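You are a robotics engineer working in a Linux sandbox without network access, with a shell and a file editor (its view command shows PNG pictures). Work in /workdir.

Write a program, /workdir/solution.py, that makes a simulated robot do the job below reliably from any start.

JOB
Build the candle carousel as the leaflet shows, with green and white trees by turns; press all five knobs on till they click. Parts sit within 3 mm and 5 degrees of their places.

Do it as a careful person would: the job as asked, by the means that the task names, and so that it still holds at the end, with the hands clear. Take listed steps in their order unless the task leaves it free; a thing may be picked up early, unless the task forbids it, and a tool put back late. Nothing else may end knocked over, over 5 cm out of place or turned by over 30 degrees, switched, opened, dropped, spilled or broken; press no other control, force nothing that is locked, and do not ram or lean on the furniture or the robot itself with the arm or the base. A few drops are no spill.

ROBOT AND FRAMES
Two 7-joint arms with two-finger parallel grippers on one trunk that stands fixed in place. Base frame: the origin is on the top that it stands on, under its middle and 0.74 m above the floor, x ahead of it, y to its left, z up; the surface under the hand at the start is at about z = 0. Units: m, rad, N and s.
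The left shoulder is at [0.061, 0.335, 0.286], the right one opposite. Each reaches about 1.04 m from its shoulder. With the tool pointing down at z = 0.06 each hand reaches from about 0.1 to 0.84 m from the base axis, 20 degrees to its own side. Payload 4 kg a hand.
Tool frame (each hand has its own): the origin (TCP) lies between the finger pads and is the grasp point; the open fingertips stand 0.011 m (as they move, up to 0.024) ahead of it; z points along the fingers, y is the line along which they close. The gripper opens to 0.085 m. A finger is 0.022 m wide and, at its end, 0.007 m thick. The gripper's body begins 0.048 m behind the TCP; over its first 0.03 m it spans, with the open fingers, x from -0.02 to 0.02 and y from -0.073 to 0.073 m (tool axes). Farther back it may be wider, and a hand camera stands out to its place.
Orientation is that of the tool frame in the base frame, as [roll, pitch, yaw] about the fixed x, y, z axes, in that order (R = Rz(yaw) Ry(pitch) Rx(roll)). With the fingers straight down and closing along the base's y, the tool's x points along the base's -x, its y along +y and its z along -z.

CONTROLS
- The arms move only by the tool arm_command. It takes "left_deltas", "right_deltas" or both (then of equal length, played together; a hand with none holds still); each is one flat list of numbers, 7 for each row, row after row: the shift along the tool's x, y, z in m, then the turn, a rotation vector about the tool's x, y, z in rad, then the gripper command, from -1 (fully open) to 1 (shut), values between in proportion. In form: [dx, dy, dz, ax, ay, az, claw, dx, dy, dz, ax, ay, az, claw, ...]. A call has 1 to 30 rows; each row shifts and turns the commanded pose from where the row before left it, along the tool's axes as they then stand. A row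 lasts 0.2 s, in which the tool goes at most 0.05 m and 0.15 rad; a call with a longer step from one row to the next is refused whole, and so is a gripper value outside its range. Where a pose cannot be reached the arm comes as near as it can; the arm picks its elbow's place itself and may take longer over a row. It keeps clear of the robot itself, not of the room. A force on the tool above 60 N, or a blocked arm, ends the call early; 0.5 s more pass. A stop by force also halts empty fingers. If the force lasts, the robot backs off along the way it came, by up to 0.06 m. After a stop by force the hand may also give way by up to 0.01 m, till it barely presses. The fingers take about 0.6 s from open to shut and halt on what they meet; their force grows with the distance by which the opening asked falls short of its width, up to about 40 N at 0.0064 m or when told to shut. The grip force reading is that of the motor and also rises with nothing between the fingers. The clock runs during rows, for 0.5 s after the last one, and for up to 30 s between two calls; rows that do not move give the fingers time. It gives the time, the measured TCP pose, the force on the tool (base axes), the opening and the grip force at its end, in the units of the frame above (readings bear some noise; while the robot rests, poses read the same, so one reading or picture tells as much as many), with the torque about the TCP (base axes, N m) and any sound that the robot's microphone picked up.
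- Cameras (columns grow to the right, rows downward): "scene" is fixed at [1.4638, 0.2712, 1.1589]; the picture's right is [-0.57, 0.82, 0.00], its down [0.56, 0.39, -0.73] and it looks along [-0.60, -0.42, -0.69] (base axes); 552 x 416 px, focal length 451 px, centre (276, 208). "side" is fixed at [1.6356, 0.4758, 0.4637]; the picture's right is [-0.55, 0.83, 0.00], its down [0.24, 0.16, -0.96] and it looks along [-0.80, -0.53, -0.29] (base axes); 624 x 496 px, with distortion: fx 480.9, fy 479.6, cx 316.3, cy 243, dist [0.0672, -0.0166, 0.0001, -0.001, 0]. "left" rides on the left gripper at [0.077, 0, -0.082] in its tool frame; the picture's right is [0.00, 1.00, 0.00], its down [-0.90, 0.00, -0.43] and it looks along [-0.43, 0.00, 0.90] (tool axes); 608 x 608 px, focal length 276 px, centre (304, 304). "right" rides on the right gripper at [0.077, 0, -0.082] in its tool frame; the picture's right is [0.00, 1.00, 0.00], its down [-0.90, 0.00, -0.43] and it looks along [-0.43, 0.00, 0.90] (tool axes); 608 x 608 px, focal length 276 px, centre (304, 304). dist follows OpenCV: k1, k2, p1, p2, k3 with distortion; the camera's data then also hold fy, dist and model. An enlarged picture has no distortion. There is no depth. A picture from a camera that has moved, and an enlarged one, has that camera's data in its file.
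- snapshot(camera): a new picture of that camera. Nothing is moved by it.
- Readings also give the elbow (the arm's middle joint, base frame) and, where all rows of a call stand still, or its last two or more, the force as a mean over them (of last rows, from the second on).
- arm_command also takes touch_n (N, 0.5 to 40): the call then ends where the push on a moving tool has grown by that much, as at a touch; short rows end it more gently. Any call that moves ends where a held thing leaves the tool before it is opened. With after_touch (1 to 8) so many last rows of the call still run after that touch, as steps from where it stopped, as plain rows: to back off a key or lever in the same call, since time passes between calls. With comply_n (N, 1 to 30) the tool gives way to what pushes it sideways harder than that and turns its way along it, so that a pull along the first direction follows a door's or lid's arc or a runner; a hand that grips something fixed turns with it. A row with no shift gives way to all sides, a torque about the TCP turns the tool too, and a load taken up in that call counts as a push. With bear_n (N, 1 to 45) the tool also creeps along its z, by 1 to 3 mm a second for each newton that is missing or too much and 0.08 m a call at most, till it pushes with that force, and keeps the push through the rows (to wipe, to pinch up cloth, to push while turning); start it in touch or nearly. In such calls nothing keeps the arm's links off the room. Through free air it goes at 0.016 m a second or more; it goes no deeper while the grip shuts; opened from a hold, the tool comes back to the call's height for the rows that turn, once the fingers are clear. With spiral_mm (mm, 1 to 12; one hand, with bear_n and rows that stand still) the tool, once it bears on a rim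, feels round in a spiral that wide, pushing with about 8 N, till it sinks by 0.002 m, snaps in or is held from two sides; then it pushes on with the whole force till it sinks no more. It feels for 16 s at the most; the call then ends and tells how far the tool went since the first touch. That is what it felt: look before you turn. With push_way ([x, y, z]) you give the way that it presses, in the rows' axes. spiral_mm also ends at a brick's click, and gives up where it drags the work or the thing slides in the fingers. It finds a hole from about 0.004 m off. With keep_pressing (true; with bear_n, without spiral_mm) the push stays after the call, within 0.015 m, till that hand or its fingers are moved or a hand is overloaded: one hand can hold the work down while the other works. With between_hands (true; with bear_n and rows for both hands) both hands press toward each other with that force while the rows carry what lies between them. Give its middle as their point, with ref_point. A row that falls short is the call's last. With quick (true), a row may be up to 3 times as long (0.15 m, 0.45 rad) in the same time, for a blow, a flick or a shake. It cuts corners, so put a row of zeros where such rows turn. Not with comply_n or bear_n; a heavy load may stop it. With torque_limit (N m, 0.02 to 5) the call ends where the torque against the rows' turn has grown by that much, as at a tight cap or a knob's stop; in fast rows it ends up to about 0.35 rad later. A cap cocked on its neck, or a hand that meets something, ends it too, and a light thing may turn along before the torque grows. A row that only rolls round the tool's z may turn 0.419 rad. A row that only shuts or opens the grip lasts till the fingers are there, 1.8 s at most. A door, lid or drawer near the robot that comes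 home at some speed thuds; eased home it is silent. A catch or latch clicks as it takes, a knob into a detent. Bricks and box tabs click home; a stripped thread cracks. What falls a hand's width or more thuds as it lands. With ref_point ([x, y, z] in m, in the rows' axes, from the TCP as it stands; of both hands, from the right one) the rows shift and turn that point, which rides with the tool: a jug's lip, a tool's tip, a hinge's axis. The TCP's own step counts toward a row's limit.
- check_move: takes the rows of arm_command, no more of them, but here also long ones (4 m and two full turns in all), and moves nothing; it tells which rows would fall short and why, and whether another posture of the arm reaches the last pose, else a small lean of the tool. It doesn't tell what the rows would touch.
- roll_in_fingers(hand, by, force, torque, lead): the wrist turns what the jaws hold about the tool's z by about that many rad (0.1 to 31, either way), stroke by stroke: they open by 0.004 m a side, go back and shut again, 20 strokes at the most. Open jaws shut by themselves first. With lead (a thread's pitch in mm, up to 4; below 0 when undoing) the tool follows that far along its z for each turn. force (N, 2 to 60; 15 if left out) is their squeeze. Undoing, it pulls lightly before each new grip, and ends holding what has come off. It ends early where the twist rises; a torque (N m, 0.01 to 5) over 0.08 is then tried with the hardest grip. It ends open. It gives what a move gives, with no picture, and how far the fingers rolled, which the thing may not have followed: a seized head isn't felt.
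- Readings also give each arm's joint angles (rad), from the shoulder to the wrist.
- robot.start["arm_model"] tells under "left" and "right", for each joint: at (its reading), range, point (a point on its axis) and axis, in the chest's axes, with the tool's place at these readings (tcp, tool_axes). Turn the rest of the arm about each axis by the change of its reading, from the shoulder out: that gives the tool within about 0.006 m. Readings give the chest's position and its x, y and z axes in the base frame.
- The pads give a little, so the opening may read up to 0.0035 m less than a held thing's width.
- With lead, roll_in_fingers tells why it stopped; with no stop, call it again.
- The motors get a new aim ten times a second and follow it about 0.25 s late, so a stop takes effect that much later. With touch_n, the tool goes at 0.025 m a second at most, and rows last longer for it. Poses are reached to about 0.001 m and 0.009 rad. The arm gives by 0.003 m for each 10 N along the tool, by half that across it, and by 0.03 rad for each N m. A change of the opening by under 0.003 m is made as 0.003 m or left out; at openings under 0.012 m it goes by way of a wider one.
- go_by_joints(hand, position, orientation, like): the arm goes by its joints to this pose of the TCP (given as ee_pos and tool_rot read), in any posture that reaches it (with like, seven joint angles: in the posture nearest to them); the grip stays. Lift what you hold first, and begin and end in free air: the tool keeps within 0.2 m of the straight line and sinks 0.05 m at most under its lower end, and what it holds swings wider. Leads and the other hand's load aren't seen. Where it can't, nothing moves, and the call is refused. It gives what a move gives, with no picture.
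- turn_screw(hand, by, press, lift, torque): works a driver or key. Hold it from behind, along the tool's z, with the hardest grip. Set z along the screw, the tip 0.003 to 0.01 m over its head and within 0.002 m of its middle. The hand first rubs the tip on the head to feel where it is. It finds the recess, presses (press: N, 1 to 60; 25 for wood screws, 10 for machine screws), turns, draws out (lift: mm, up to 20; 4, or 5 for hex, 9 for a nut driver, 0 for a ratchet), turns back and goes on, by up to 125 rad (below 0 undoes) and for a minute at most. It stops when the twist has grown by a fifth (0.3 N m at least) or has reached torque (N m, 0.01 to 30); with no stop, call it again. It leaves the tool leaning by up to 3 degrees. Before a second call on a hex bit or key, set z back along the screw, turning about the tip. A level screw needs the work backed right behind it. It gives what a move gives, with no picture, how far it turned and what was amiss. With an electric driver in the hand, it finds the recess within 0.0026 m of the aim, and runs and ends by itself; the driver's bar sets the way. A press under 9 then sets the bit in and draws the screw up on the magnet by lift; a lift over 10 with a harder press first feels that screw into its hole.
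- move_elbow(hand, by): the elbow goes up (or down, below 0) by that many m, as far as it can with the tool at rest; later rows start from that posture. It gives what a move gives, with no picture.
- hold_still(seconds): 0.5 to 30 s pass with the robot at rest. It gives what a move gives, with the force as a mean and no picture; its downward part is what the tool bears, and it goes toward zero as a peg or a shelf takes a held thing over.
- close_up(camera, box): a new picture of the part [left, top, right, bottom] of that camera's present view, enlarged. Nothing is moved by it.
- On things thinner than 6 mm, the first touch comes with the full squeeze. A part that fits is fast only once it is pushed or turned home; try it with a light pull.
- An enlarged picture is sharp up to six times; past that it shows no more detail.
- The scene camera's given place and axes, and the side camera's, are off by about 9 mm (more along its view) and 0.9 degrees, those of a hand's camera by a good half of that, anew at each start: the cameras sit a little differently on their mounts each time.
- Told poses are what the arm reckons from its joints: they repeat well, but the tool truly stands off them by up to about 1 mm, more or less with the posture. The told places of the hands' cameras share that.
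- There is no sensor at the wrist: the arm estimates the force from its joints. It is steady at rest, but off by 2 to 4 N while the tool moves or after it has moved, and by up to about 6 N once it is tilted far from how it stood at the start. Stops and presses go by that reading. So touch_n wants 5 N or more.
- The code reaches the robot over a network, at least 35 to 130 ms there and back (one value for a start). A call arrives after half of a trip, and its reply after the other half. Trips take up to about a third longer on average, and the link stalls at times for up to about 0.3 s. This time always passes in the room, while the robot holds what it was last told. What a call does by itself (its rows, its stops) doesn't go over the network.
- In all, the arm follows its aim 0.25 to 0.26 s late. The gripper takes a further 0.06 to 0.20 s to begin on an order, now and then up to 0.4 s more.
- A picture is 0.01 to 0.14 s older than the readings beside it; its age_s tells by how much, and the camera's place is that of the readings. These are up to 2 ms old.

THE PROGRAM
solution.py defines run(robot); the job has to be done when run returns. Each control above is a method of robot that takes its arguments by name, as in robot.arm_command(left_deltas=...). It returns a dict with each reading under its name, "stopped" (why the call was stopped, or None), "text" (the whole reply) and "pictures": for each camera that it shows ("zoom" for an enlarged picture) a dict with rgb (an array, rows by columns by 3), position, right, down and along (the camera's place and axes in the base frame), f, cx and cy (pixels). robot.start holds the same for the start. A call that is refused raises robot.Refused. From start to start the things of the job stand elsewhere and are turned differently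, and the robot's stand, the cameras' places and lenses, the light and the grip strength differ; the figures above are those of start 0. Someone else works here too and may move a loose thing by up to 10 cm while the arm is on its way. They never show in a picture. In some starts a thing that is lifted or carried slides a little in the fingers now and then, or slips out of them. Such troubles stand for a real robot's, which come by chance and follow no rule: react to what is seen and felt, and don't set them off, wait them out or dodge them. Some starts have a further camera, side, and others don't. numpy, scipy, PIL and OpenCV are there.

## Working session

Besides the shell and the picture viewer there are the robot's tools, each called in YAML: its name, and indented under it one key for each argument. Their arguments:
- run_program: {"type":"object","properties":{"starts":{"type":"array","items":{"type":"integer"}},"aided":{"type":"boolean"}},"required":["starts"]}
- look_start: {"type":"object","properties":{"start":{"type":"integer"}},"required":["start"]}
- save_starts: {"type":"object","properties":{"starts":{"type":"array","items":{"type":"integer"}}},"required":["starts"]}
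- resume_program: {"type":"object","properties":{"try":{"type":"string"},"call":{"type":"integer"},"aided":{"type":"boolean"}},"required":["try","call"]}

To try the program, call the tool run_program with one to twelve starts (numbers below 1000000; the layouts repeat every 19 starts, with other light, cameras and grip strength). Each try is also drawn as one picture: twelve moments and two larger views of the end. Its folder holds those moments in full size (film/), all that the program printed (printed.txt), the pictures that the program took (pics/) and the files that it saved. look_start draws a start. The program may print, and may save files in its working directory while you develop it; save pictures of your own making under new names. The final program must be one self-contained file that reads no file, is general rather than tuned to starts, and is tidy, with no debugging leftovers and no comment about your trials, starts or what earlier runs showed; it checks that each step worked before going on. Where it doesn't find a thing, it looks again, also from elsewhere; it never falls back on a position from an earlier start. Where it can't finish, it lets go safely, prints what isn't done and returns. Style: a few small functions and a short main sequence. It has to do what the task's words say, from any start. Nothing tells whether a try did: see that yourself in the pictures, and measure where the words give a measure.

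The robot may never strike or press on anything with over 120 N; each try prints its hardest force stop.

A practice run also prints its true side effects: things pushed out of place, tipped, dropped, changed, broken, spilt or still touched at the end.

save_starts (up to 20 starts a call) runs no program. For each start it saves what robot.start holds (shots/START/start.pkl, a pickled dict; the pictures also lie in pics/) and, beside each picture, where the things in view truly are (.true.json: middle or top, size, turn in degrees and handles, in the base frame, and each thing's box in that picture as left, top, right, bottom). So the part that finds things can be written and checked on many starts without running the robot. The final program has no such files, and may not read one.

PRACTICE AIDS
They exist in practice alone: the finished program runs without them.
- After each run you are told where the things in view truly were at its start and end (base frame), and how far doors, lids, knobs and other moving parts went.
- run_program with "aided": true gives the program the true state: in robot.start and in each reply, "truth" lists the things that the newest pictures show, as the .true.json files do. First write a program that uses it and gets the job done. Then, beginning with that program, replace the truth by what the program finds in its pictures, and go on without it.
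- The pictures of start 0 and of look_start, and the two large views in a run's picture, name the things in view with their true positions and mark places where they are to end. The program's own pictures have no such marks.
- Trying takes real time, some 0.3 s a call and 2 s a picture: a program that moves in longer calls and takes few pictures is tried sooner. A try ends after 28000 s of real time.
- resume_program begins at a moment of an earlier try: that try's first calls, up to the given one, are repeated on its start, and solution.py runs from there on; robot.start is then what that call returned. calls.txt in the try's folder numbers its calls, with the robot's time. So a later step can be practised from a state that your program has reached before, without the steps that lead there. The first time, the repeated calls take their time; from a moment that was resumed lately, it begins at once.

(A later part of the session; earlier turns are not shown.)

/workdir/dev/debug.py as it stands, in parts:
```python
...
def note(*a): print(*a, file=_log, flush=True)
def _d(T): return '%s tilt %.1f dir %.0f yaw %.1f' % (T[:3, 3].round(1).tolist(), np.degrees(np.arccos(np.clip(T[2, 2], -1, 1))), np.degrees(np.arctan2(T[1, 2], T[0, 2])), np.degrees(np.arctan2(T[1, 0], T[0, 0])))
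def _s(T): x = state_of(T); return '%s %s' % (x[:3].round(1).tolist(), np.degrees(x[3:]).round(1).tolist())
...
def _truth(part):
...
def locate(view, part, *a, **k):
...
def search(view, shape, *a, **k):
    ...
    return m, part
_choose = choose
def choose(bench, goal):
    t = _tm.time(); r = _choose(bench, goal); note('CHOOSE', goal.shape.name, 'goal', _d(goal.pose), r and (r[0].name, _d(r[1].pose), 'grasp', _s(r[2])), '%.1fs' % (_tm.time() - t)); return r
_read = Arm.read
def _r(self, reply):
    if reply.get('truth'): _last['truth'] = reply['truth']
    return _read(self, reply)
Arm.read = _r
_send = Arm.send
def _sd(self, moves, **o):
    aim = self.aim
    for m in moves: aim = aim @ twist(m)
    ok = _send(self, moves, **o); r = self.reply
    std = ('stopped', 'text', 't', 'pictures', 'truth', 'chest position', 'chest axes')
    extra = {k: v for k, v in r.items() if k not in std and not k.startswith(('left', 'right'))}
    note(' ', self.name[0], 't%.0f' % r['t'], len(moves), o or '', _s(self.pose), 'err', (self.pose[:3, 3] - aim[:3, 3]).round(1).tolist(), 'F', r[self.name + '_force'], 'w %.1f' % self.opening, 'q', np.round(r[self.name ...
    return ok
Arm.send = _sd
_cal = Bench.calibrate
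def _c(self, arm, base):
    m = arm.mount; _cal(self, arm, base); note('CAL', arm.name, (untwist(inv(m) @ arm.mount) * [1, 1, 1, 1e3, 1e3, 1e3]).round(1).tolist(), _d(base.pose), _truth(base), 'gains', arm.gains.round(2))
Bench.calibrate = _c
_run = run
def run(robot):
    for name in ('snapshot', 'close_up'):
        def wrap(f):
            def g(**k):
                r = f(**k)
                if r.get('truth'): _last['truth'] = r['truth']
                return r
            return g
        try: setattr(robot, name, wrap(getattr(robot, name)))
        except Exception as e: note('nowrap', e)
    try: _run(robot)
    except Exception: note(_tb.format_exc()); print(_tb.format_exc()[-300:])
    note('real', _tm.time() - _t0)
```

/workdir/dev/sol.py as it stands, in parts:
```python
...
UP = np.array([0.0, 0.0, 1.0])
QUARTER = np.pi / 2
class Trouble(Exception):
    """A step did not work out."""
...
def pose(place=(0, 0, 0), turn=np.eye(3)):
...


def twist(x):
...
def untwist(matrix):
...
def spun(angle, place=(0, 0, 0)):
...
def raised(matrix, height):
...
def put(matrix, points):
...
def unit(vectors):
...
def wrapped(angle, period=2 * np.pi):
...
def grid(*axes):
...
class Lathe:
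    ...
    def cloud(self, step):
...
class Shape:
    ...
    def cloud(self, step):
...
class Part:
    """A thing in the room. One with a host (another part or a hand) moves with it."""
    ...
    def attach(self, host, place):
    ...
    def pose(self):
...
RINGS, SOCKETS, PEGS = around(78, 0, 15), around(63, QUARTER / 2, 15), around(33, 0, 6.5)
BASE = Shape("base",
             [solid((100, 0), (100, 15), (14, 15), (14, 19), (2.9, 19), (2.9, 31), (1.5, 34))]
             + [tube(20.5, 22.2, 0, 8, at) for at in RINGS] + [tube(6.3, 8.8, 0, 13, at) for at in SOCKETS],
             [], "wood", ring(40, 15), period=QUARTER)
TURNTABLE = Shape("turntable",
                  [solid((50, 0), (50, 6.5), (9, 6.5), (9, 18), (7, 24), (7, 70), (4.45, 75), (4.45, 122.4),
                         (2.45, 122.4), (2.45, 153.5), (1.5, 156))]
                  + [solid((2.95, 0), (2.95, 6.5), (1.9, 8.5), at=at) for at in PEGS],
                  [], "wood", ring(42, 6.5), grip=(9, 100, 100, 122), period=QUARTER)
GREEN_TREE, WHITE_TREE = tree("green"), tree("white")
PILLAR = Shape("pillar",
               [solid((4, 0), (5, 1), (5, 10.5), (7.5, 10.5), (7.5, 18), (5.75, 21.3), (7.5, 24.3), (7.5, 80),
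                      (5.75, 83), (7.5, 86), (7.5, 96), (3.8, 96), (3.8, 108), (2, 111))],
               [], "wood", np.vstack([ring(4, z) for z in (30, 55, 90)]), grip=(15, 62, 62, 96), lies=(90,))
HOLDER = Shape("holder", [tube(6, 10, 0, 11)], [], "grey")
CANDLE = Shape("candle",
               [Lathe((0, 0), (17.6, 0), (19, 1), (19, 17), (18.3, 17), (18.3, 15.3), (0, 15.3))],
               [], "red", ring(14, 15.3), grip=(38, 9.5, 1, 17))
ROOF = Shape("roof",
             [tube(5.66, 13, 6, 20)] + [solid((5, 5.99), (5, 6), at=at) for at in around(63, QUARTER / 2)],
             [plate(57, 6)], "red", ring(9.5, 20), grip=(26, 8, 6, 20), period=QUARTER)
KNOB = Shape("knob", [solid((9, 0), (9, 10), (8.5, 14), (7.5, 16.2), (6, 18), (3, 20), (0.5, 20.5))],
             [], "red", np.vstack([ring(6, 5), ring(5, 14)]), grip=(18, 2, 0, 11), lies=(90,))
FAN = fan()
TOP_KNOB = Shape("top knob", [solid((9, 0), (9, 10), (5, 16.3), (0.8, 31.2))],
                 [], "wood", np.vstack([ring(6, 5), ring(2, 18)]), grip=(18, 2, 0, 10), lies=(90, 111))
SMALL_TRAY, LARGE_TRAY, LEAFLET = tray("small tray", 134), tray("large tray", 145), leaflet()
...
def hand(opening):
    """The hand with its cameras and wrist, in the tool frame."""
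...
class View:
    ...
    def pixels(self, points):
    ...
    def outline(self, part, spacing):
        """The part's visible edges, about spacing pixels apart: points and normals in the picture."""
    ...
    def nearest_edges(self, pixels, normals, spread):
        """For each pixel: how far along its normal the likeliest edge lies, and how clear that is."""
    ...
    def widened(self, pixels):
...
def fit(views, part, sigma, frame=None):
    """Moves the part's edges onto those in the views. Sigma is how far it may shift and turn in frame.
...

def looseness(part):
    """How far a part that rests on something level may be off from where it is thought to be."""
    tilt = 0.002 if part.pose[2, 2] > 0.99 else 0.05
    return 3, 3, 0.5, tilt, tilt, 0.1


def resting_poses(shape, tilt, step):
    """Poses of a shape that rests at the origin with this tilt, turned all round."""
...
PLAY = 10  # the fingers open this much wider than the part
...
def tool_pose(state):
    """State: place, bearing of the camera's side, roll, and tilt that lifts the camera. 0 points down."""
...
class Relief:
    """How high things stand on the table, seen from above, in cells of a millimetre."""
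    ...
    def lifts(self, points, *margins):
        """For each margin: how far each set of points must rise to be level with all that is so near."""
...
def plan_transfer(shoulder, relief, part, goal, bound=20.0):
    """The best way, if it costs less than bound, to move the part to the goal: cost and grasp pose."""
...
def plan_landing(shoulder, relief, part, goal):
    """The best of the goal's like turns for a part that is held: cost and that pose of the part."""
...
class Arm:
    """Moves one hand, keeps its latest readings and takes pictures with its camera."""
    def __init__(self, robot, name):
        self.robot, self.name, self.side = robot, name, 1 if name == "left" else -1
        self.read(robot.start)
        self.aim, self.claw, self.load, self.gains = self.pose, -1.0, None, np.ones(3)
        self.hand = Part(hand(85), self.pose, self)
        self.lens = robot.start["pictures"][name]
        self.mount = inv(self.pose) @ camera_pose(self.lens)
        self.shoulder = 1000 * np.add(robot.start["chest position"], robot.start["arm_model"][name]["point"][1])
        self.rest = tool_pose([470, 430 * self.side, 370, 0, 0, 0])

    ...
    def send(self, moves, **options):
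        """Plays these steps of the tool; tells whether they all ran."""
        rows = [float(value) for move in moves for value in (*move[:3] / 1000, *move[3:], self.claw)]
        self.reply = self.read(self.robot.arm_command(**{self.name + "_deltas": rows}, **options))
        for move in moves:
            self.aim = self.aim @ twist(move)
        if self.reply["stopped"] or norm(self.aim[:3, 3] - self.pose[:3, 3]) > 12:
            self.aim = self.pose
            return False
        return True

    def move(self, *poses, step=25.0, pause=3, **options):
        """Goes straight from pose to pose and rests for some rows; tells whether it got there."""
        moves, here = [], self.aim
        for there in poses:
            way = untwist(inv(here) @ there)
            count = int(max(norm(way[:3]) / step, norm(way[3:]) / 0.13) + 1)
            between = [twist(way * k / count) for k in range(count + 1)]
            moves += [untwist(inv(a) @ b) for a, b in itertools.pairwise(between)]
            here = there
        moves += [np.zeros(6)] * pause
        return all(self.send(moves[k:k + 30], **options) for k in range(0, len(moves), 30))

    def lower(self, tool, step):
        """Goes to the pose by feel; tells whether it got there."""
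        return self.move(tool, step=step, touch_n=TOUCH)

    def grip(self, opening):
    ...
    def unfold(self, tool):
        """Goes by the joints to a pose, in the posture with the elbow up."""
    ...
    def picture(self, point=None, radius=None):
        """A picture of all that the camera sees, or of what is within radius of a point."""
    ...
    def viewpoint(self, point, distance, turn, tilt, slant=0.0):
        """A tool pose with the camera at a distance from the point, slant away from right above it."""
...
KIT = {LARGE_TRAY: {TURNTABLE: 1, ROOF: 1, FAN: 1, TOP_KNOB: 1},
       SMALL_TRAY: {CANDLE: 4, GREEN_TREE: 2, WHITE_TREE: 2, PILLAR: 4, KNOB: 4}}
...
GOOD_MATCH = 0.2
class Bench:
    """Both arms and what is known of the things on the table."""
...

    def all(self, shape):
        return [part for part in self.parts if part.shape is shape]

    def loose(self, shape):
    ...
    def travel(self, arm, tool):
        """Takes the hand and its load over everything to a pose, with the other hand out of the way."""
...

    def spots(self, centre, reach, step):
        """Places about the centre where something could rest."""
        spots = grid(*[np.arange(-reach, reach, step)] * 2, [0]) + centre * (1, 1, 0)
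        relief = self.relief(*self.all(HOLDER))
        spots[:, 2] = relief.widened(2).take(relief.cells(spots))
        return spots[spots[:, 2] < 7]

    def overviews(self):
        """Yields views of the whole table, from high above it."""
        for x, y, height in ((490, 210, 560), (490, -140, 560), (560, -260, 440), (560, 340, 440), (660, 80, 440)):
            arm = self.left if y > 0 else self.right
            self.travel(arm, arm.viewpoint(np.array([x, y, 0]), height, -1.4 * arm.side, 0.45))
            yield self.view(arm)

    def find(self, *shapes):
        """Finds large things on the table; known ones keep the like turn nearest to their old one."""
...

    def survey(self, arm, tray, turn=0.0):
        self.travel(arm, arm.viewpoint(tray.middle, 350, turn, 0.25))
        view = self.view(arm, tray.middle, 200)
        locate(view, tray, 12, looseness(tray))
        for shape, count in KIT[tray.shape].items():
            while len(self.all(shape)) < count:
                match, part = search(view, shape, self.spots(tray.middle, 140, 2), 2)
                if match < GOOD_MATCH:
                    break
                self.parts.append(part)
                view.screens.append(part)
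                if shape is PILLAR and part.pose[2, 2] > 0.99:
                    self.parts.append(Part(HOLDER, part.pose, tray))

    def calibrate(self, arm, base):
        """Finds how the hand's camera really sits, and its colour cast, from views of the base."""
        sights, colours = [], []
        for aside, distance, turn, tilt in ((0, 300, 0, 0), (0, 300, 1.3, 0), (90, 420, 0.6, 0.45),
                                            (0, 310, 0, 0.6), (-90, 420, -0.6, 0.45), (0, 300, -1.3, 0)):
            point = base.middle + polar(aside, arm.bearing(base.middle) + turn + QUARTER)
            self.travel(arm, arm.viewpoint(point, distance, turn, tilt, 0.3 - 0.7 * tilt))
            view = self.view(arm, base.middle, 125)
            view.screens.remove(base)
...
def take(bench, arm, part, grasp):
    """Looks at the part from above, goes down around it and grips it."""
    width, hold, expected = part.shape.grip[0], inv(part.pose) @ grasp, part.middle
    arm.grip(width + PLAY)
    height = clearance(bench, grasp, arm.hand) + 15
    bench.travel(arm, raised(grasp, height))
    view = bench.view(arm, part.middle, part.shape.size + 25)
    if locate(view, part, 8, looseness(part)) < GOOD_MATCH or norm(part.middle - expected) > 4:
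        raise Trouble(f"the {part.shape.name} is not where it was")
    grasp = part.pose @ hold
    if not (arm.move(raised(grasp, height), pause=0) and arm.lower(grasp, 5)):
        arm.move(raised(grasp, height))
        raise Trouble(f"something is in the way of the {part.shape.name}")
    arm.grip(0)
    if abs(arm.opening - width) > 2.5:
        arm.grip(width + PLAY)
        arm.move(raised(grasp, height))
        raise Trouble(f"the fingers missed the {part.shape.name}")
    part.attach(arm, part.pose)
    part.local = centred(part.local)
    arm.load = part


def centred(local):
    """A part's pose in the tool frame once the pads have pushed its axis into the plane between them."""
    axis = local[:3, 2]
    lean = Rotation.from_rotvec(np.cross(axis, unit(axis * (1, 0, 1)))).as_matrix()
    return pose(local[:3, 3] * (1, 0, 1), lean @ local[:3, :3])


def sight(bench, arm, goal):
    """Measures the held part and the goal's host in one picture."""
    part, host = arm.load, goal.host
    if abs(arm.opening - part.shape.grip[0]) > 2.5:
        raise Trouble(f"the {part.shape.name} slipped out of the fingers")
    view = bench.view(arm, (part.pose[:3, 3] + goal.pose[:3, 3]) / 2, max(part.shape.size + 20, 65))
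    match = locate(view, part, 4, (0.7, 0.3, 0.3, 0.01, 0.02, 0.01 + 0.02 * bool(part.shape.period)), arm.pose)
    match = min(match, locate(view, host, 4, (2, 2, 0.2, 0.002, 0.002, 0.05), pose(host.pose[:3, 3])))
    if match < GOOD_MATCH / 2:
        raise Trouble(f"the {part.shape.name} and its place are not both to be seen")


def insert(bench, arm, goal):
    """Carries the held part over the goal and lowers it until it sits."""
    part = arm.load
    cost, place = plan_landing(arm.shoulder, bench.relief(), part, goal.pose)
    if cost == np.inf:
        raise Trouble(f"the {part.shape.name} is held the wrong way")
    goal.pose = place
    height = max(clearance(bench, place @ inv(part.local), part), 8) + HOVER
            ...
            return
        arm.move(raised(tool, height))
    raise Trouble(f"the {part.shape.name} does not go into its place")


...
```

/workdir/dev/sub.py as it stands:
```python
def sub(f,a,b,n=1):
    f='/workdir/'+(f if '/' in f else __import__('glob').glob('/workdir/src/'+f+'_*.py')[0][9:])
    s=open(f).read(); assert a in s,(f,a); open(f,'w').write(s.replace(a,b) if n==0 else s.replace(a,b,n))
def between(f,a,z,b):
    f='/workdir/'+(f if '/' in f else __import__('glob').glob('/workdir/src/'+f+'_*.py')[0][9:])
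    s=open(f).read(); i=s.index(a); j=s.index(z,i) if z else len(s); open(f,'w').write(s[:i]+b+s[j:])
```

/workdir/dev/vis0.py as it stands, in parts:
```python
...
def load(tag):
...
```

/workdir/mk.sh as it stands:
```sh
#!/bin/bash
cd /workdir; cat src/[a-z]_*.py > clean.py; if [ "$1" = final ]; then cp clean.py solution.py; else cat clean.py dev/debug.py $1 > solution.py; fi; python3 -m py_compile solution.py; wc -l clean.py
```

View /workdir/pics/m.png

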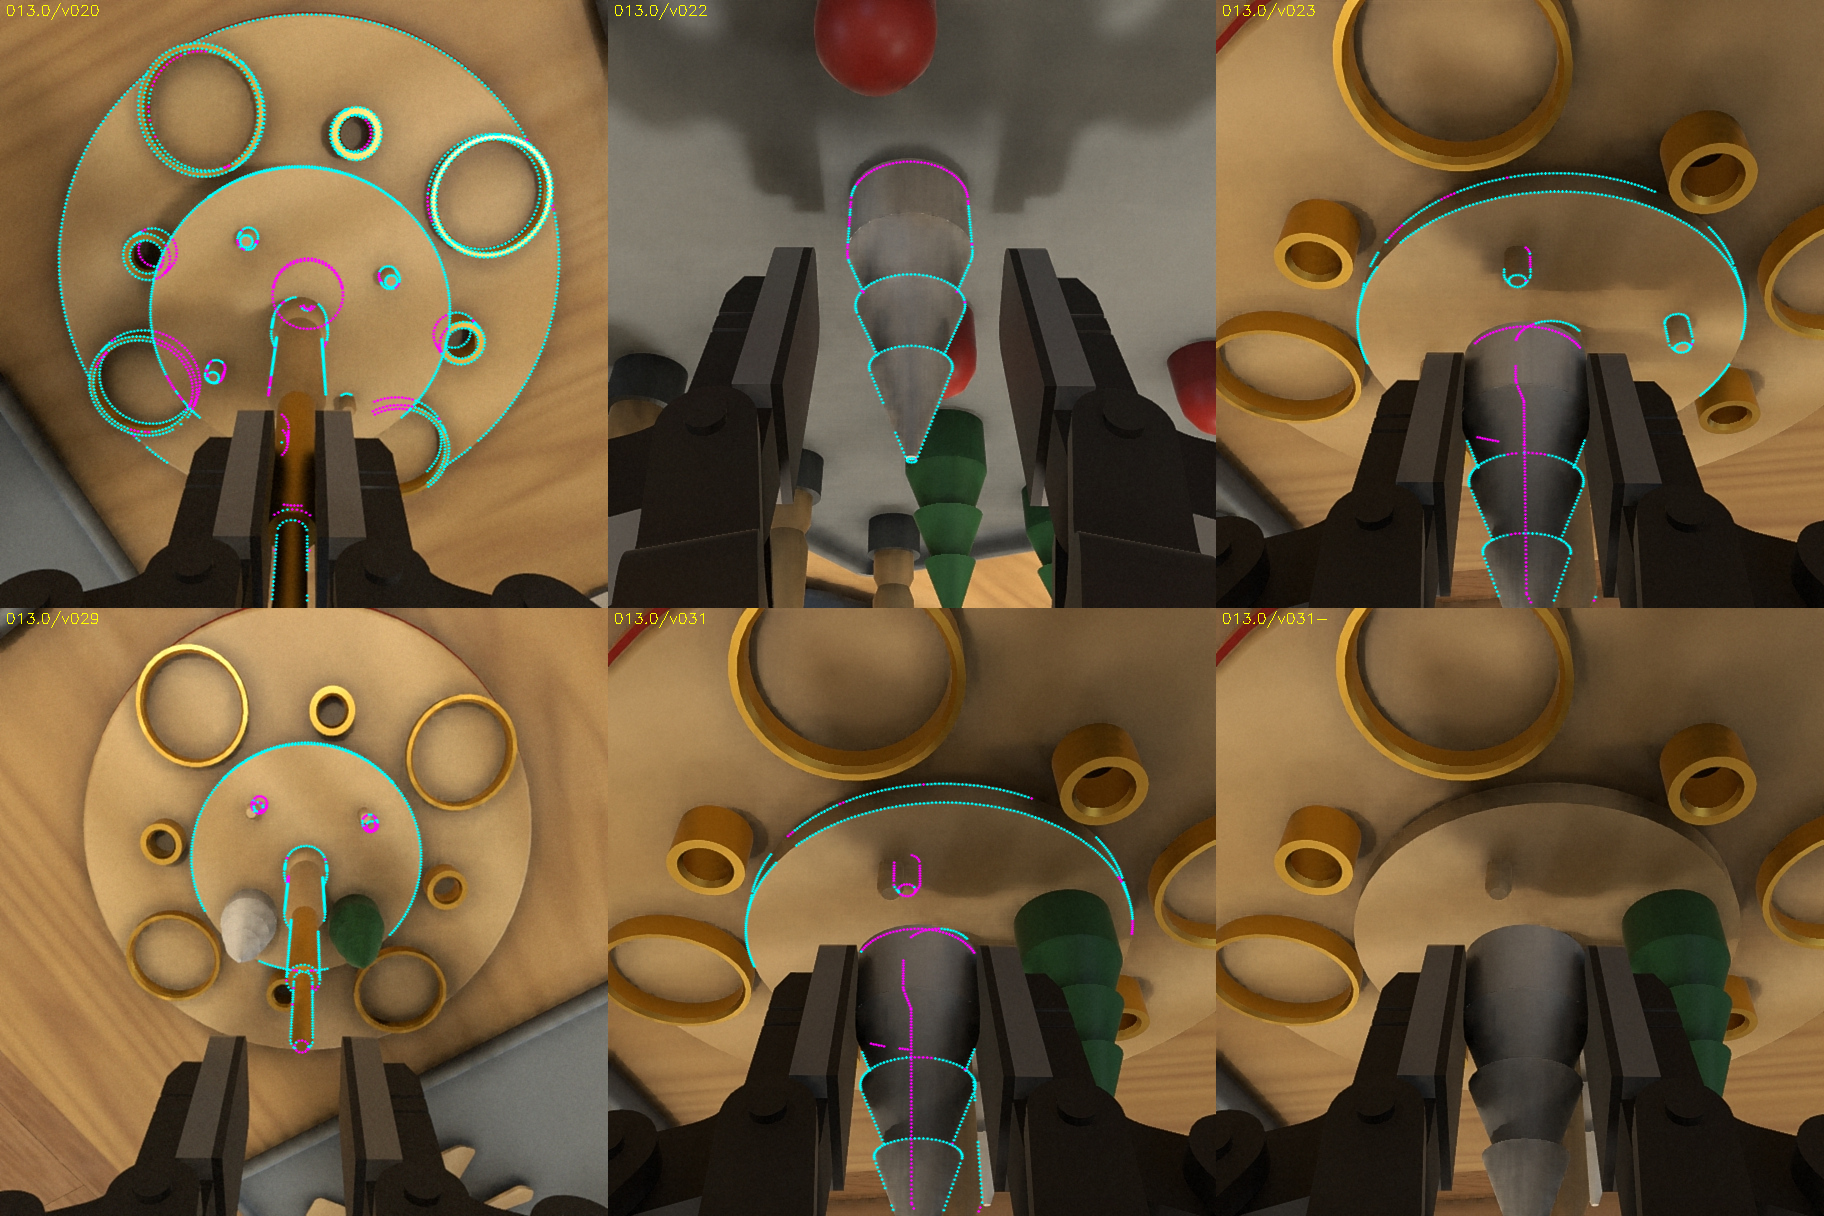

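```bash
cd /workdir && PYTHONPATH=dev python3 - <<'E'
from sub import *
sub('c','''def looseness(part):''','''def find_turn(view, turntable, span):
    """Turns the turntable, by span at most, until its pegs and trees match the view."""
    start, riders = turntable.pose, [part for part in view.screens if part.host is turntable]

    def match(turn):
        turntable.pose = start @ spun(turn)
        points, normals = (np.vstack(pile) for pile in zip(*(view.outline(x, 3) for x in (turntable, *riders))))
        keep = abs(norm(put(inv(start), points)[:, :2], axis=1) - 33) < 13
        if not keep.any():
            return 0.0
        return view.nearest_edges(view.pixels(points[keep]), normals[keep], 1.5)[1].sum() / (keep.sum() + 20)

    turntable.pose = start @ spun(max(sorted(np.arange(-span, span, 0.02), key=abs), key=match))


def looseness(part):''')
sub('c','''    return 3, 3, 0.5, tilt, tilt, 0.1''','''    return 3, 3, 0.1, tilt, tilt, 0.1''')
between('e','        for move in moves:\n            self.aim','    def move','''        return not self.reply["stopped"]

''')
between('e','    def move','    def lower','''    def move(self, *poses, step=25.0, pause=3, **options):
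        """Goes straight from pose to pose and rests for some rows; tells whether it got there."""
        moves = []
        for here, there in itertools.pairwise((self.pose, *poses)):
            way = untwist(inv(here) @ there)
            count = int(max(norm(way[:3]) / step, norm(way[3:]) / 0.13) + 1)
            between = [twist(way * k / count) for k in range(count + 1)]
            moves += [untwist(inv(a) @ b) for a, b in itertools.pairwise(between)]
        moves += [np.zeros(6)] * pause
        return (all(self.send(moves[k:k + 30], **options) for k in range(0, len(moves), 30))
                and norm(self.pose[:3, 3] - poses[-1][:3, 3]) < 12)

''')
sub('e','self.aim, self.claw, self.load, self.gains = self.pose, -1.0,','self.claw, self.load, self.gains = -1.0,')
sub('e','        self.aim = self.pose\n','')
sub('f','.aim','.pose',0)
between('f','KIT = ','WOOD =','''KIT = {TURNTABLE: 1, ROOF: 1, FAN: 1, TOP_KNOB: 1, CANDLE: 4, GREEN_TREE: 2, WHITE_TREE: 2, PILLAR: 4, KNOB: 4}
HOMES = {LARGE_TRAY: list(KIT)[:4], SMALL_TRAY: list(KIT)[4:]}
''')
between('f','    def spots','    def overviews','''    def spots(self, centre, reach):
        """Places about the centre where something could rest."""
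        spots = grid(*[np.arange(-reach, reach, 2)] * 2, [0]) + centre * (1, 1, 0)
        floors = Relief(part for part in self.parts if part.shape in (*HOMES, BASE, TURNTABLE, ROOF))
        relief, cells = self.relief(*self.all(HOLDER)), floors.cells(spots)
        spots[:, 2] = floors.widened(2).take(cells)
        return spots[relief.widened(4).take(cells) < spots[:, 2] + 1]

''')
between('f','    def survey','    def calibrate','''    def survey(self):
        """Finds afresh the base, the leaflet, the trays and all loose parts."""
        self.find(BASE, LEAFLET, *HOMES)
        self.parts = [part for part in self.parts if part.host or part.shape not in KIT]
        places = [self.all(shape)[0] for shape in (*HOMES, BASE)]
        for tray in places[:2]:
            view = self.look_down(tray.middle, 0)
            locate(view, tray, 12, looseness(tray))
            self.spot(view, tray.middle, 140, HOMES[tray.shape])
        for turn, aside in ((0.7, 0), (-0.7, 0), (0, (0, -150, 0)), (0, (0, 150, 0)), (0, (-130, 0, 0))):
            for point in (place.middle + aside for place in places):
                if any(len(self.all(shape)) < count for shape, count in KIT.items()):
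                    self.spot(self.look_down(point, turn), point, 200, KIT)

    def look_down(self, point, turn):
        arm = min(self.arms, key=lambda arm: norm(arm.shoulder - point))
        self.travel(arm, arm.viewpoint(point, 350, turn, 0.25))
        return self.view(arm, point, 200)

    def spot(self, view, centre, reach, shapes):
        """Adds the missing parts of these shapes that the view shows about the centre."""
        for shape in shapes:
            while len(self.all(shape)) < KIT[shape]:
                match, part = search(view, shape, self.spots(centre, reach), 2)
                if match < GOOD_MATCH:
                    break
                self.parts.append(part)
                view.screens.append(part)
                if shape is PILLAR and part.pose[2, 2] > 0.99 and len(self.all(HOLDER)) < 4:
                    self.parts.append(Part(HOLDER, part.pose, self.all(SMALL_TRAY)[0]))

''')
sub('f','''    def all(self, shape):''','''    def prepare(self):
        """Brings the arms into their working posture, calibrates their cameras and finds everything."""
        for arm in self.arms:
            arm.move(raised(arm.pose, max(370 - arm.pose[2, 3], 0)))
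        for arm in self.arms:
            arm.unfold(arm.rest)
        self.find(BASE)
        for arm in self.right, self.left:
            self.calibrate(arm, self.all(BASE)[0])
        self.survey()

    def all(self, shape):''')
E
cat > src/g_work.py <<'E'
# ---------------------------------------------------------------- handling

HOVER = 22  # a held part waits this far above its seat while the camera looks at both
TOUCH = 6


def clearance(bench, tool, *carried):
    """How far the tool must rise from this pose for these things on it to be above all that is near."""
    points = put(tool, np.vstack([put(part.local, part.shape.cloud(4)) for part in carried]))
    return max(bench.relief().lifts(points, 4)[0], 0)


def choose(bench, parts, goal):
    """The arm, part and grasp that bring one of the parts to the goal pose most easily, or None."""
    bound, best = 20.0, None
    for part in sorted(parts, key=lambda part: norm(part.middle - goal[:3, 3])):
        relief = bench.relief(part)
        for arm in sorted(bench.arms, key=lambda arm: norm(arm.shoulder - part.middle)):
            cost, grasp = plan_transfer(arm.shoulder, relief, part, goal, bound)
            if grasp is not None:
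                bound, best = cost - 1.5, (arm, part, grasp)
    return best


def centred(local):
    """A part's pose in the tool frame once the pads have pushed its axis into the plane between them."""
    axis = local[:3, 2]
    lean = Rotation.from_rotvec(np.cross(axis, unit(axis * (1, 0, 1)))).as_matrix()
    return pose(local[:3, 3] * (1, 0, 1), lean @ local[:3, :3])


def reach_around(bench, arm, part, grasp):
    """Looks at the part from above, goes down around it and grips it."""
    width, hold, expected = part.shape.grip[0], inv(part.pose) @ grasp, part.middle
    height = clearance(bench, grasp, Part(hand(width + PLAY), np.eye(4))) + 15
    arm.grip(width + PLAY)
    bench.travel(arm, raised(grasp, height))
    view = bench.view(arm, part.middle, part.shape.size + 25)
    if locate(view, part, 8, looseness(part)) < GOOD_MATCH or norm(part.middle - expected) > 4:
        raise Trouble(f"the {part.shape.name} is not where it was")
    grasp = part.pose @ hold
    arm.move(raised(grasp, height), raised(grasp, height - 8), pause=1)
    if arm.lower(grasp, 5):
        arm.grip(0)
        if abs(arm.opening - width) < 2.5:
            return
    back_off(bench, arm, part)
    raise Trouble(f"the fingers did not get hold of the {part.shape.name}")


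def back_off(bench, arm, part):
    """Opens the fingers around the part and lifts the hand clear."""
    arm.grip(part.shape.grip[0] + PLAY)
    arm.move(raised(arm.pose, clearance(bench, arm.pose, arm.hand) + 15))


def take(bench, arm, part, grasp):
    reach_around(bench, arm, part, grasp)
    arm.load, arm.origin = part, part.pose
    part.attach(arm, arm.pose @ centred(inv(arm.pose) @ part.pose))


def release(bench, arm, host=None):
    part, arm.load = arm.load, None
    part.attach(host, part.pose)
    back_off(bench, arm, part)


def holds(arm):
    return arm.load and abs(arm.opening - arm.load.shape.grip[0]) < 2.5


def set_down(bench, arm, place):
    """Puts the held part down loose, in this pose or one like it."""
    if holds(arm):
        cost, landing = plan_landing(arm.shoulder, bench.relief(), arm.load, place)
        tool = (landing if cost < np.inf else place) @ inv(arm.load.local)
        bench.travel(arm, raised(tool, clearance(bench, tool, arm.hand, arm.load) + 15))
        arm.lower(raised(tool, 12), 5)
        arm.lower(raised(tool, -0.5), 1.5)
    release(bench, arm)


def stage(bench, shape, goal):
    """Moves a part to a free place, in a pose from which it can be brought to the goal."""
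    relief, tray = bench.relief(), bench.all(LARGE_TRAY)[0]
    spots = bench.spots(tray.middle, 100)[::37]
    spots = spots[relief.widened(int(shape.size) + 25).take(relief.cells(spots)) < 13]
    for spot in sorted(spots, key=lambda spot: norm(spot - goal[:3, 3]))[:20:5]:
        for rest in (rest for tilt in (0, *shape.lies[:1]) for rest in resting_poses(shape, tilt, 5)[::3]):
            place = pose(spot) @ rest
            plan = choose(bench, [Part(shape, place)], goal) and choose(bench, bench.loose(shape), place)
            if plan:
                take(bench, *plan)
                return set_down(bench, plan[0], place)
    raise Trouble(f"no {shape.name} lies so that it can be put in place")


def refit(view, part, span=0.2):
    """Measures anew a part of the carousel and those that carry it; tells how well it matches."""
    if part.host:
        refit(view, part.host)
    sigma, frame = (2, 2, 0.1, 0.002, 0.002, 0.02), pose(part.pose[:3, 3])
    match = locate(view, part, 3 if part.host else 6, sigma, frame)
    if part.shape is TURNTABLE:
        find_turn(view, part, span)
        match = fit([view], part, sigma, frame)[0]
    return match


def sight(bench, arm, goal):
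    """Measures the held part and the goal's host in one picture."""
    part = arm.load
    if not holds(arm):
        raise Trouble(f"the {part.shape.name} slipped out of the fingers")
    view = bench.view(arm, (part.pose[:3, 3] + goal.pose[:3, 3]) / 2, max(part.shape.size + 20, 65))
    match = locate(view, part, 4, (0.7, 0.3, 0.3, 0.01, 0.02, 0.02), arm.pose)
    if min(match, refit(view, goal.host)) < GOOD_MATCH / 2:
        raise Trouble(f"the {part.shape.name} and its place are not both to be seen")


def insert(bench, arm, goal):
    """Carries the held part over the goal and lowers it until it sits."""
    part = arm.load
    cost, goal.pose = plan_landing(arm.shoulder, bench.relief(), part, goal.pose)
    if cost == np.inf:
        raise Trouble(f"the {part.shape.name} is held the wrong way")
    tool = goal.pose @ inv(part.local)
    entry = max(clearance(bench, tool, part), 8)
    bench.travel(arm, raised(tool, entry + HOVER))
    for _ in range(3):
        sight(bench, arm, goal)
        tool = goal.pose @ inv(part.local)
        arm.move(raised(tool, entry + HOVER), raised(tool, entry + 6), pause=1)
        arm.move(raised(tool, entry + 3), pause=1)
        arm.lower(raised(tool, -0.7), 1.5)
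        if arm.pose[2, 3] < tool[2, 3] + (6 if part.shape in (KNOB, TOP_KNOB) else 2.5):
            return
        arm.move(raised(tool, entry + HOVER))
    raise Trouble(f"the {part.shape.name} does not go into its place")


def confirm(bench, arm, part, goal):
    """Checks in a picture that the part sits at the goal."""
    part.pose = goal.pose
    view = bench.view(arm, part.middle, max(part.shape.size + 25, 65))
    refit(view, goal.host)
    match = locate(view, part, 3, (1, 1, 0.5, 0.02, 0.02, 0.05))
    error = untwist(inv(goal.pose) @ part.pose)
    if match < GOOD_MATCH / 2 or norm(error[:3]) > 2.8 or norm(error[3:5]) > 0.08:
        part.attach(None, part.pose)
        raise Trouble(f"the {part.shape.name} does not sit in its place")


def install(bench, shape, host, seat):
    """Brings a part of this shape to its seat on the host, trying anew when something goes amiss."""
    goal = Part(shape, host.pose @ seat, host)
    for _ in range(3):
        try:
            plan = choose(bench, bench.loose(shape), goal.pose)
            if not plan:
                stage(bench, shape, goal.pose)
                continue
            arm, part, _ = plan
            take(bench, *plan)
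            insert(bench, arm, goal)
            release(bench, arm, host)
            confirm(bench, arm, part, goal)
            return part
        except Trouble as trouble:
            print(f"{trouble}; looking again")
            let_go(bench)
            bench.survey()
    raise Trouble(f"the {shape.name} could not be put in place")


def let_go(bench):
    for arm in bench.arms:
        if arm.load:
            set_down(bench, arm, arm.origin)


def swing(bench, turntable, aim):
    """Turns the turntable by its shaft until it stands at this angle to the base."""
    arm = bench.left
    for _ in range(3):
        angle = wrapped(aim - untwist(turntable.local)[5])
        if abs(angle) < 0.05:
            return
        bearing = arm.bearing(turntable.middle)
        grasp = tool_pose([*put(turntable.pose, 124 * UP)[0], bearing - angle / 2, 0, 0])
        reach_around(bench, arm, turntable, grasp)
        shaft = pose(arm.pose[:3, 3])
        arm.move(*(shaft @ spun(angle * share) @ inv(shaft) @ arm.pose for share in (0.5, 1)))
        turntable.pose = turntable.pose @ spun(angle)
        back_off(bench, arm, turntable)
        refit(bench.view(arm, turntable.middle, 100), turntable, 0.6)


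def plant_trees(bench, turntable):
    """Fills the two pegs that the right hand reaches best, turns the turntable round and fills the others."""
    start = round(untwist(turntable.local)[5] / QUARTER) * QUARTER
    pegs = sorted(PEGS, key=lambda peg: norm(put(turntable.pose, peg)[0] - bench.right.shoulder))
    for pair in pegs[:2], pegs[2:]:
        for peg in pair:
            install(bench, GREEN_TREE if abs(peg[0]) > 1 else WHITE_TREE, turntable, pose(peg))
        swing(bench, turntable, start + np.pi)


def build(bench):
    base = bench.all(BASE)[0]
    turntable = install(bench, TURNTABLE, base, pose(19 * UP))
    plant_trees(bench, turntable)
    pillars = [install(bench, PILLAR, base, pose(socket + 2.5 * UP)) for socket in SOCKETS]
    for place in RINGS:
        install(bench, CANDLE, base, pose(place))
    install(bench, ROOF, base, pose(113.5 * UP))
    for pillar in pillars:
        install(bench, KNOB, pillar, pose(102 * UP))


def run(robot):
    bench = Bench(robot)
    bench.prepare()
    build(bench)
E
PYTHONPATH=dev python3 - <<'E'
from sub import *
between('dev/debug.py','    aim = self.aim\n','    ok = _send','''    aim = self.pose
    for m in moves: aim = aim @ twist(m)
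''')
sub('dev/debug.py',"r['stopped'] or '', extra or '', '' if ok else 'TEXT ' + repr(r['text'][:400]),","(r['stopped'] or '')[:110], extra or '',")
between('dev/debug.py','_choose = choose','_read = Arm.read','''_choose = choose
def choose(bench, parts, goal):
    t = _tm.time(); r = _choose(bench, parts, goal); note('CHOOSE', parts and parts[0].shape.name, 'goal', _d(goal), r and (r[0].name, _d(r[1].pose), 'grasp', _s(r[2])), '%.1fs' % (_tm.time() - t)); return r
_find_turn = find_turn
def find_turn(view, part, span):
    before = part.pose; _find_turn(view, part, span); note('    turn', view.tag, '%.1f' % np.degrees(untwist(inv(before) @ part.pose)[5]), _d(part.pose), _truth(part))
_print = print
def print(*a, **k):
    if 'file' not in k: _print('PRINT', *a, file=_log, flush=True)
    _print(*a, **k)
_SH = {s.name: s for s in list(globals().values()) if isinstance(s, Shape)}
_STATE = None; _calls = [0]; _done = [0]
_install = install
def install(bench, shape, host, seat, *a, **k):
    if _STATE:
        for p in bench.all(shape):
            if p.host is host and norm(p.local[:3, 3] - seat[:3, 3]) < 8: return p
    part = _install(bench, shape, host, seat, *a, **k)
    st = dict(parts=[(p.shape.name, p.local.tolist(), bench.parts.index(p.host) if p.host else None) for p in bench.parts], arms=[(a.mount.tolist(), a.gains.tolist(), a.claw) for a in bench.arms], lens={a.name: {k: a.lens[k] for k in ('f', 'cx', 'cy')} for a in bench.arms}, shoulders=[a.shoulder.tolist() for a in bench.arms])
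    open('state_%d.txt' % _calls[0], 'w').write(repr(st).replace('np.float64', 'float')); note('DONE', shape.name, 'call', _calls[0], _truth(part))
    return part
_prepare = Bench.prepare
def _p(self):
    if not _STATE: return _prepare(self)
    self.parts = [Part(_SH[n], np.array(T)) for n, T, h in _STATE['parts']]
    for p, (n, T, h) in zip(self.parts, _STATE['parts']): p.host = None if h is None else self.parts[h]
    for a, (m, g, c), sh in zip(self.arms, _STATE['arms'], _STATE['shoulders']): a.mount, a.gains, a.claw, a.shoulder = np.array(m), np.array(g), c, np.array(sh); a.hand.shape = hand(round(a.opening))
Bench.prepare = _p
''')
sub('dev/debug.py',"for name in ('snapshot', 'close_up'):","""if _STATE:
        robot.start.setdefault('pictures', {}); robot.start.setdefault('chest position', [0, 0, 0]); robot.start.setdefault('arm_model', {k: dict(point=[[0, 0, 0]] * 2) for k in ('left', 'right')})
        for k, l in _STATE['lens'].items(): robot.start['pictures'][k] = dict(l, rgb=np.zeros((608, 608, 3)), position=[0, 0, 0], right=[1, 0, 0], down=[0, 1, 0], along=[0, 0, 1])
        robot.start.update({k: v for k, v in robot.hold_still(seconds=0.5).items() if k != 'pictures'})
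    for name in ('snapshot', 'close_up', 'arm_command', 'go_by_joints', 'hold_still'):""")
sub('dev/debug.py',"                r = f(**k)\n","                r = f(**k); _calls[0] += 1\n")
E
cat > rs.sh <<'E'
#!/bin/bash
# rs.sh RUNDIR CALL [extra]
cd /workdir; (echo -n "_STATE = "; cat runs/$1/state_$2.txt; echo; echo "_calls[0] = $2"; [ -n "$3" ] && cat $3) > dev/extra.py; ./mk.sh dev/extra.py
E
chmod +x rs.sh; ./mk.sh
```

```text
1068 clean.py
```

run_program:
  starts: [0,9,13]
  aided: true

```text
start 0: the program ran to its end; ended at 1218 s after 615 calls; force stops 0; side effects: none; picture: runs/014_start0/film.png
truly, at the start (base frame, m): carousel base middle [0.624, -0.03, 0.017], turned 93.0 degrees; carousel turntable middle [0.545, 0.173, 0.084], turned 0.0 degrees; wooden tree middle [0.607, -0.405, 0.033], turned 0.0 degrees; carousel pillar middle [0.54, -0.405, 0.063], turned 0.0 degrees; carousel candle middle [0.74, -0.405, 0.015], turned 0.0 degrees; wooden tree middle [0.577, -0.275, 0.033], turned -51.0 degrees; carousel pillar middle [0.54, -0.338, 0.063], turned 0.0 degrees; carousel candle middle [0.74, -0.338, 0.015], turned 0.0 degrees; wooden tree middle [0.595, -0.341, 0.033], turned 171.0 degrees; carousel pillar middle [0.54, -0.272, 0.063], turned 0.0 degrees; carousel candle middle [0.74, -0.272, 0.015], turned 0.0 degrees; wooden tree middle [0.636, -0.246, 0.033], turned -103.0 degrees; carousel pillar middle [0.54, -0.205, 0.063], turned 0.0 degrees; carousel candle middle [0.74, -0.205, 0.015], turned 0.0 degrees; carousel roof middle [0.554, 0.327, 0.016], turned 90.0 degrees; carousel fan middle [0.69, 0.21, 0.018], turned 0.0 degrees
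truly, at the end (base frame, m): carousel base middle [0.624, -0.03, 0.017], turned 94.0 degrees; carousel turntable middle [0.688, -0.129, 0.066], turned 7.0 degrees; wooden tree middle [0.656, -0.092, 0.025], turned -159.0 degrees; carousel pillar middle [0.725, -0.099, 0.017], turned 118.0 degrees; carousel candle middle [0.629, -0.109, 0.024], turned 26.0 degrees; wooden tree middle [0.662, -0.136, 0.009], turned 110.0 degrees; carousel pillar middle [0.582, -0.077, 0.073], turned -12.0 degrees; carousel candle middle [0.546, -0.034, 0.025], turned 71.0 degrees; wooden tree middle [0.71, -0.128, 0.009], turned -32.0 degrees; carousel pillar middle [0.629, -0.114, 0.042], turned -2.0 degrees; carousel candle middle [0.62, 0.048, 0.025], turned -17.0 degrees; wooden tree middle [0.717, -0.08, 0.025], turned -77.0 degrees; carousel pillar middle [0.665, 0.017, 0.073], turned -58.0 degrees; carousel candle middle [0.702, -0.025, 0.025], turned -4.0 degrees; carousel roof middle [0.691, -0.158, 0.067], turned -19.0 degrees; carousel fan middle [0.69, 0.21, 0.018], turned 0.0 degrees
the turntable is not where it was; looking again
the knob does not sit in its place; looking again
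the knob and its place are not both to be seen; looking again
the knob does not sit in its place; looking again
^^^^^^^^^^^^^^^^^^^^^^^^^^^^^^^^^^^^
  File "solution.py", line 1128, in install
    part = _install(bench, shape, host, seat, *a, **k)
  File "solution.py", line 1017, in install
    raise Trouble(f"the {shape.name} could not be put in place")
<run_path>.Trouble: the knob could not be put in place

start 9: the program ran to its end; ended at 874 s after 421 calls; force stops 4, the hardest at 83 N; side effects: carousel leaflet is still touched; picture: runs/014_start9/film.png
truly, at the start (base frame, m): carousel base middle [0.59, 0.013, 0.017], turned 96.0 degrees; carousel turntable middle [0.545, 0.223, 0.084], turned 0.0 degrees; wooden tree middle [0.607, -0.355, 0.033], turned 0.0 degrees; carousel pillar middle [0.54, -0.355, 0.063], turned 0.0 degrees; carousel candle middle [0.74, -0.355, 0.015], turned 0.0 degrees; wooden tree middle [0.596, -0.234, 0.033], turned -38.0 degrees; carousel pillar middle [0.54, -0.288, 0.063], turned 0.0 degrees; carousel candle middle [0.74, -0.288, 0.015], turned 0.0 degrees; wooden tree middle [0.607, -0.288, 0.033], turned 0.0 degrees; carousel pillar middle [0.54, -0.222, 0.063], turned 0.0 degrees; carousel candle middle [0.74, -0.222, 0.015], turned 0.0 degrees; wooden tree middle [0.607, -0.155, 0.033], turned 0.0 degrees; carousel pillar middle [0.54, -0.155, 0.063], turned 0.0 degrees; carousel candle middle [0.74, -0.155, 0.015], turned 0.0 degrees; carousel roof middle [0.554, 0.377, 0.016], turned 90.0 degrees; carousel fan middle [0.69, 0.26, 0.018], turned 0.0 degrees
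truly, at the end (base frame, m): carousel base middle [0.59, 0.013, 0.017], turned 96.0 degrees; carousel turntable middle [0.59, 0.012, 0.097], turned -172.0 degrees; wooden tree middle [0.558, 0.008, 0.053], turned 143.0 degrees; carousel pillar middle [0.54, -0.355, 0.063], turned 0.0 degrees; carousel candle middle [0.74, -0.355, 0.015], turned 0.0 degrees; wooden tree middle [0.595, -0.02, 0.053], turned -136.0 degrees; carousel pillar middle [0.55, -0.035, 0.073], turned 50.0 degrees; carousel candle middle [0.74, -0.288, 0.015], turned 0.0 degrees; wooden tree middle [0.622, 0.017, 0.053], turned -67.0 degrees; carousel pillar middle [0.542, 0.053, 0.073], turned 6.0 degrees; carousel candle middle [0.74, -0.222, 0.015], turned 0.0 degrees; wooden tree middle [0.585, 0.046, 0.053], turned 38.0 degrees; carousel pillar middle [0.631, 0.061, 0.073], turned 36.0 degrees; carousel candle middle [0.74, -0.155, 0.015], turned 0.0 degrees; carousel roof middle [0.554, 0.377, 0.016], turned 90.0 degrees; carousel fan middle [0.69, 0.26, 0.018], turned 0.0 degrees
the pillar is not where it was; looking again
no pillar lies so that it can be put in place; looking again
^^^^^^^^^^^^^^^^^^^^^^^^^^^^^^^^^^^^^^^
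  File "solution.py", line 739, in travel
    self.fly(arm, tool)
    ~~~~~~~~^^^^^^^^^^^
  File "solution.py", line 747, in fly
    raise Trouble(f"the {arm.name} hand cannot get where it should")
<run_path>.Trouble: the right hand cannot get where it should

start 13: the program ran to its end; ended at 1122 s after 598 calls; force stops 0; side effects: none; picture: runs/014_start13/film.png
truly, at the start (base frame, m): carousel base middle [0.601, -0.025, 0.017], turned 91.0 degrees; carousel turntable middle [0.545, 0.173, 0.084], turned 0.0 degrees; wooden tree middle [0.591, -0.405, 0.033], turned 0.0 degrees; carousel pillar middle [0.524, -0.404, 0.063], turned 0.0 degrees; carousel candle middle [0.724, -0.406, 0.015], turned 0.0 degrees; wooden tree middle [0.593, -0.293, 0.033], turned -53.0 degrees; carousel pillar middle [0.525, -0.338, 0.063], turned 0.0 degrees; carousel candle middle [0.725, -0.339, 0.015], turned 0.0 degrees; wooden tree middle [0.591, -0.338, 0.033], turned 0.0 degrees; carousel pillar middle [0.525, -0.271, 0.063], turned 0.0 degrees; carousel candle middle [0.725, -0.272, 0.015], turned 0.0 degrees; wooden tree middle [0.612, -0.187, 0.033], turned -168.0 degrees; carousel pillar middle [0.526, -0.204, 0.063], turned 0.0 degrees; carousel candle middle [0.726, -0.206, 0.015], turned 0.0 degrees; carousel roof middle [0.554, 0.327, 0.016], turned 90.0 degrees; carousel fan middle [0.69, 0.21, 0.018], turned 0.0 degrees
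truly, at the end (base frame, m): carousel base middle [0.601, -0.025, 0.017], turned 91.0 degrees; carousel turntable middle [0.602, -0.025, 0.097], turned 2.0 degrees; wooden tree middle [0.569, -0.026, 0.053], turned 136.0 degrees; carousel pillar middle [0.647, -0.069, 0.073], turned 1.0 degrees; carousel candle middle [0.602, -0.102, 0.025], turned -172.0 degrees; wooden tree middle [0.603, -0.057, 0.053], turned -143.0 degrees; carousel pillar middle [0.558, -0.07, 0.073], turned 1.0 degrees; carousel candle middle [0.523, -0.026, 0.025], turned 87.0 degrees; wooden tree middle [0.634, -0.024, 0.053], turned 61.0 degrees; carousel pillar middle [0.556, 0.019, 0.073], turned 1.0 degrees; carousel candle middle [0.6, 0.054, 0.025], turned 20.0 degrees; wooden tree middle [0.6, 0.008, 0.053], turned 15.0 degrees; carousel pillar middle [0.645, 0.02, 0.073], turned -45.0 degrees; carousel candle middle [0.68, -0.024, 0.025], turned 89.0 degrees; carousel roof middle [0.601, -0.025, 0.123], turned 1.0 degrees; carousel fan middle [0.69, 0.21, 0.018], turned 0.0 degrees
the knob does not sit in its place; looking again
the knob and its place are not both to be seen; looking again
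the knob and its place are not both to be seen; looking again
^^^^^^^^^^^^^^^^^^^^^^^^^^^^^^^^^^^^
  File "solution.py", line 1128, in install
    part = _install(bench, shape, host, seat, *a, **k)
  File "solution.py", line 1017, in install
    raise Trouble(f"the {shape.name} could not be put in place")
<run_path>.Trouble: the knob could not be put in place
```

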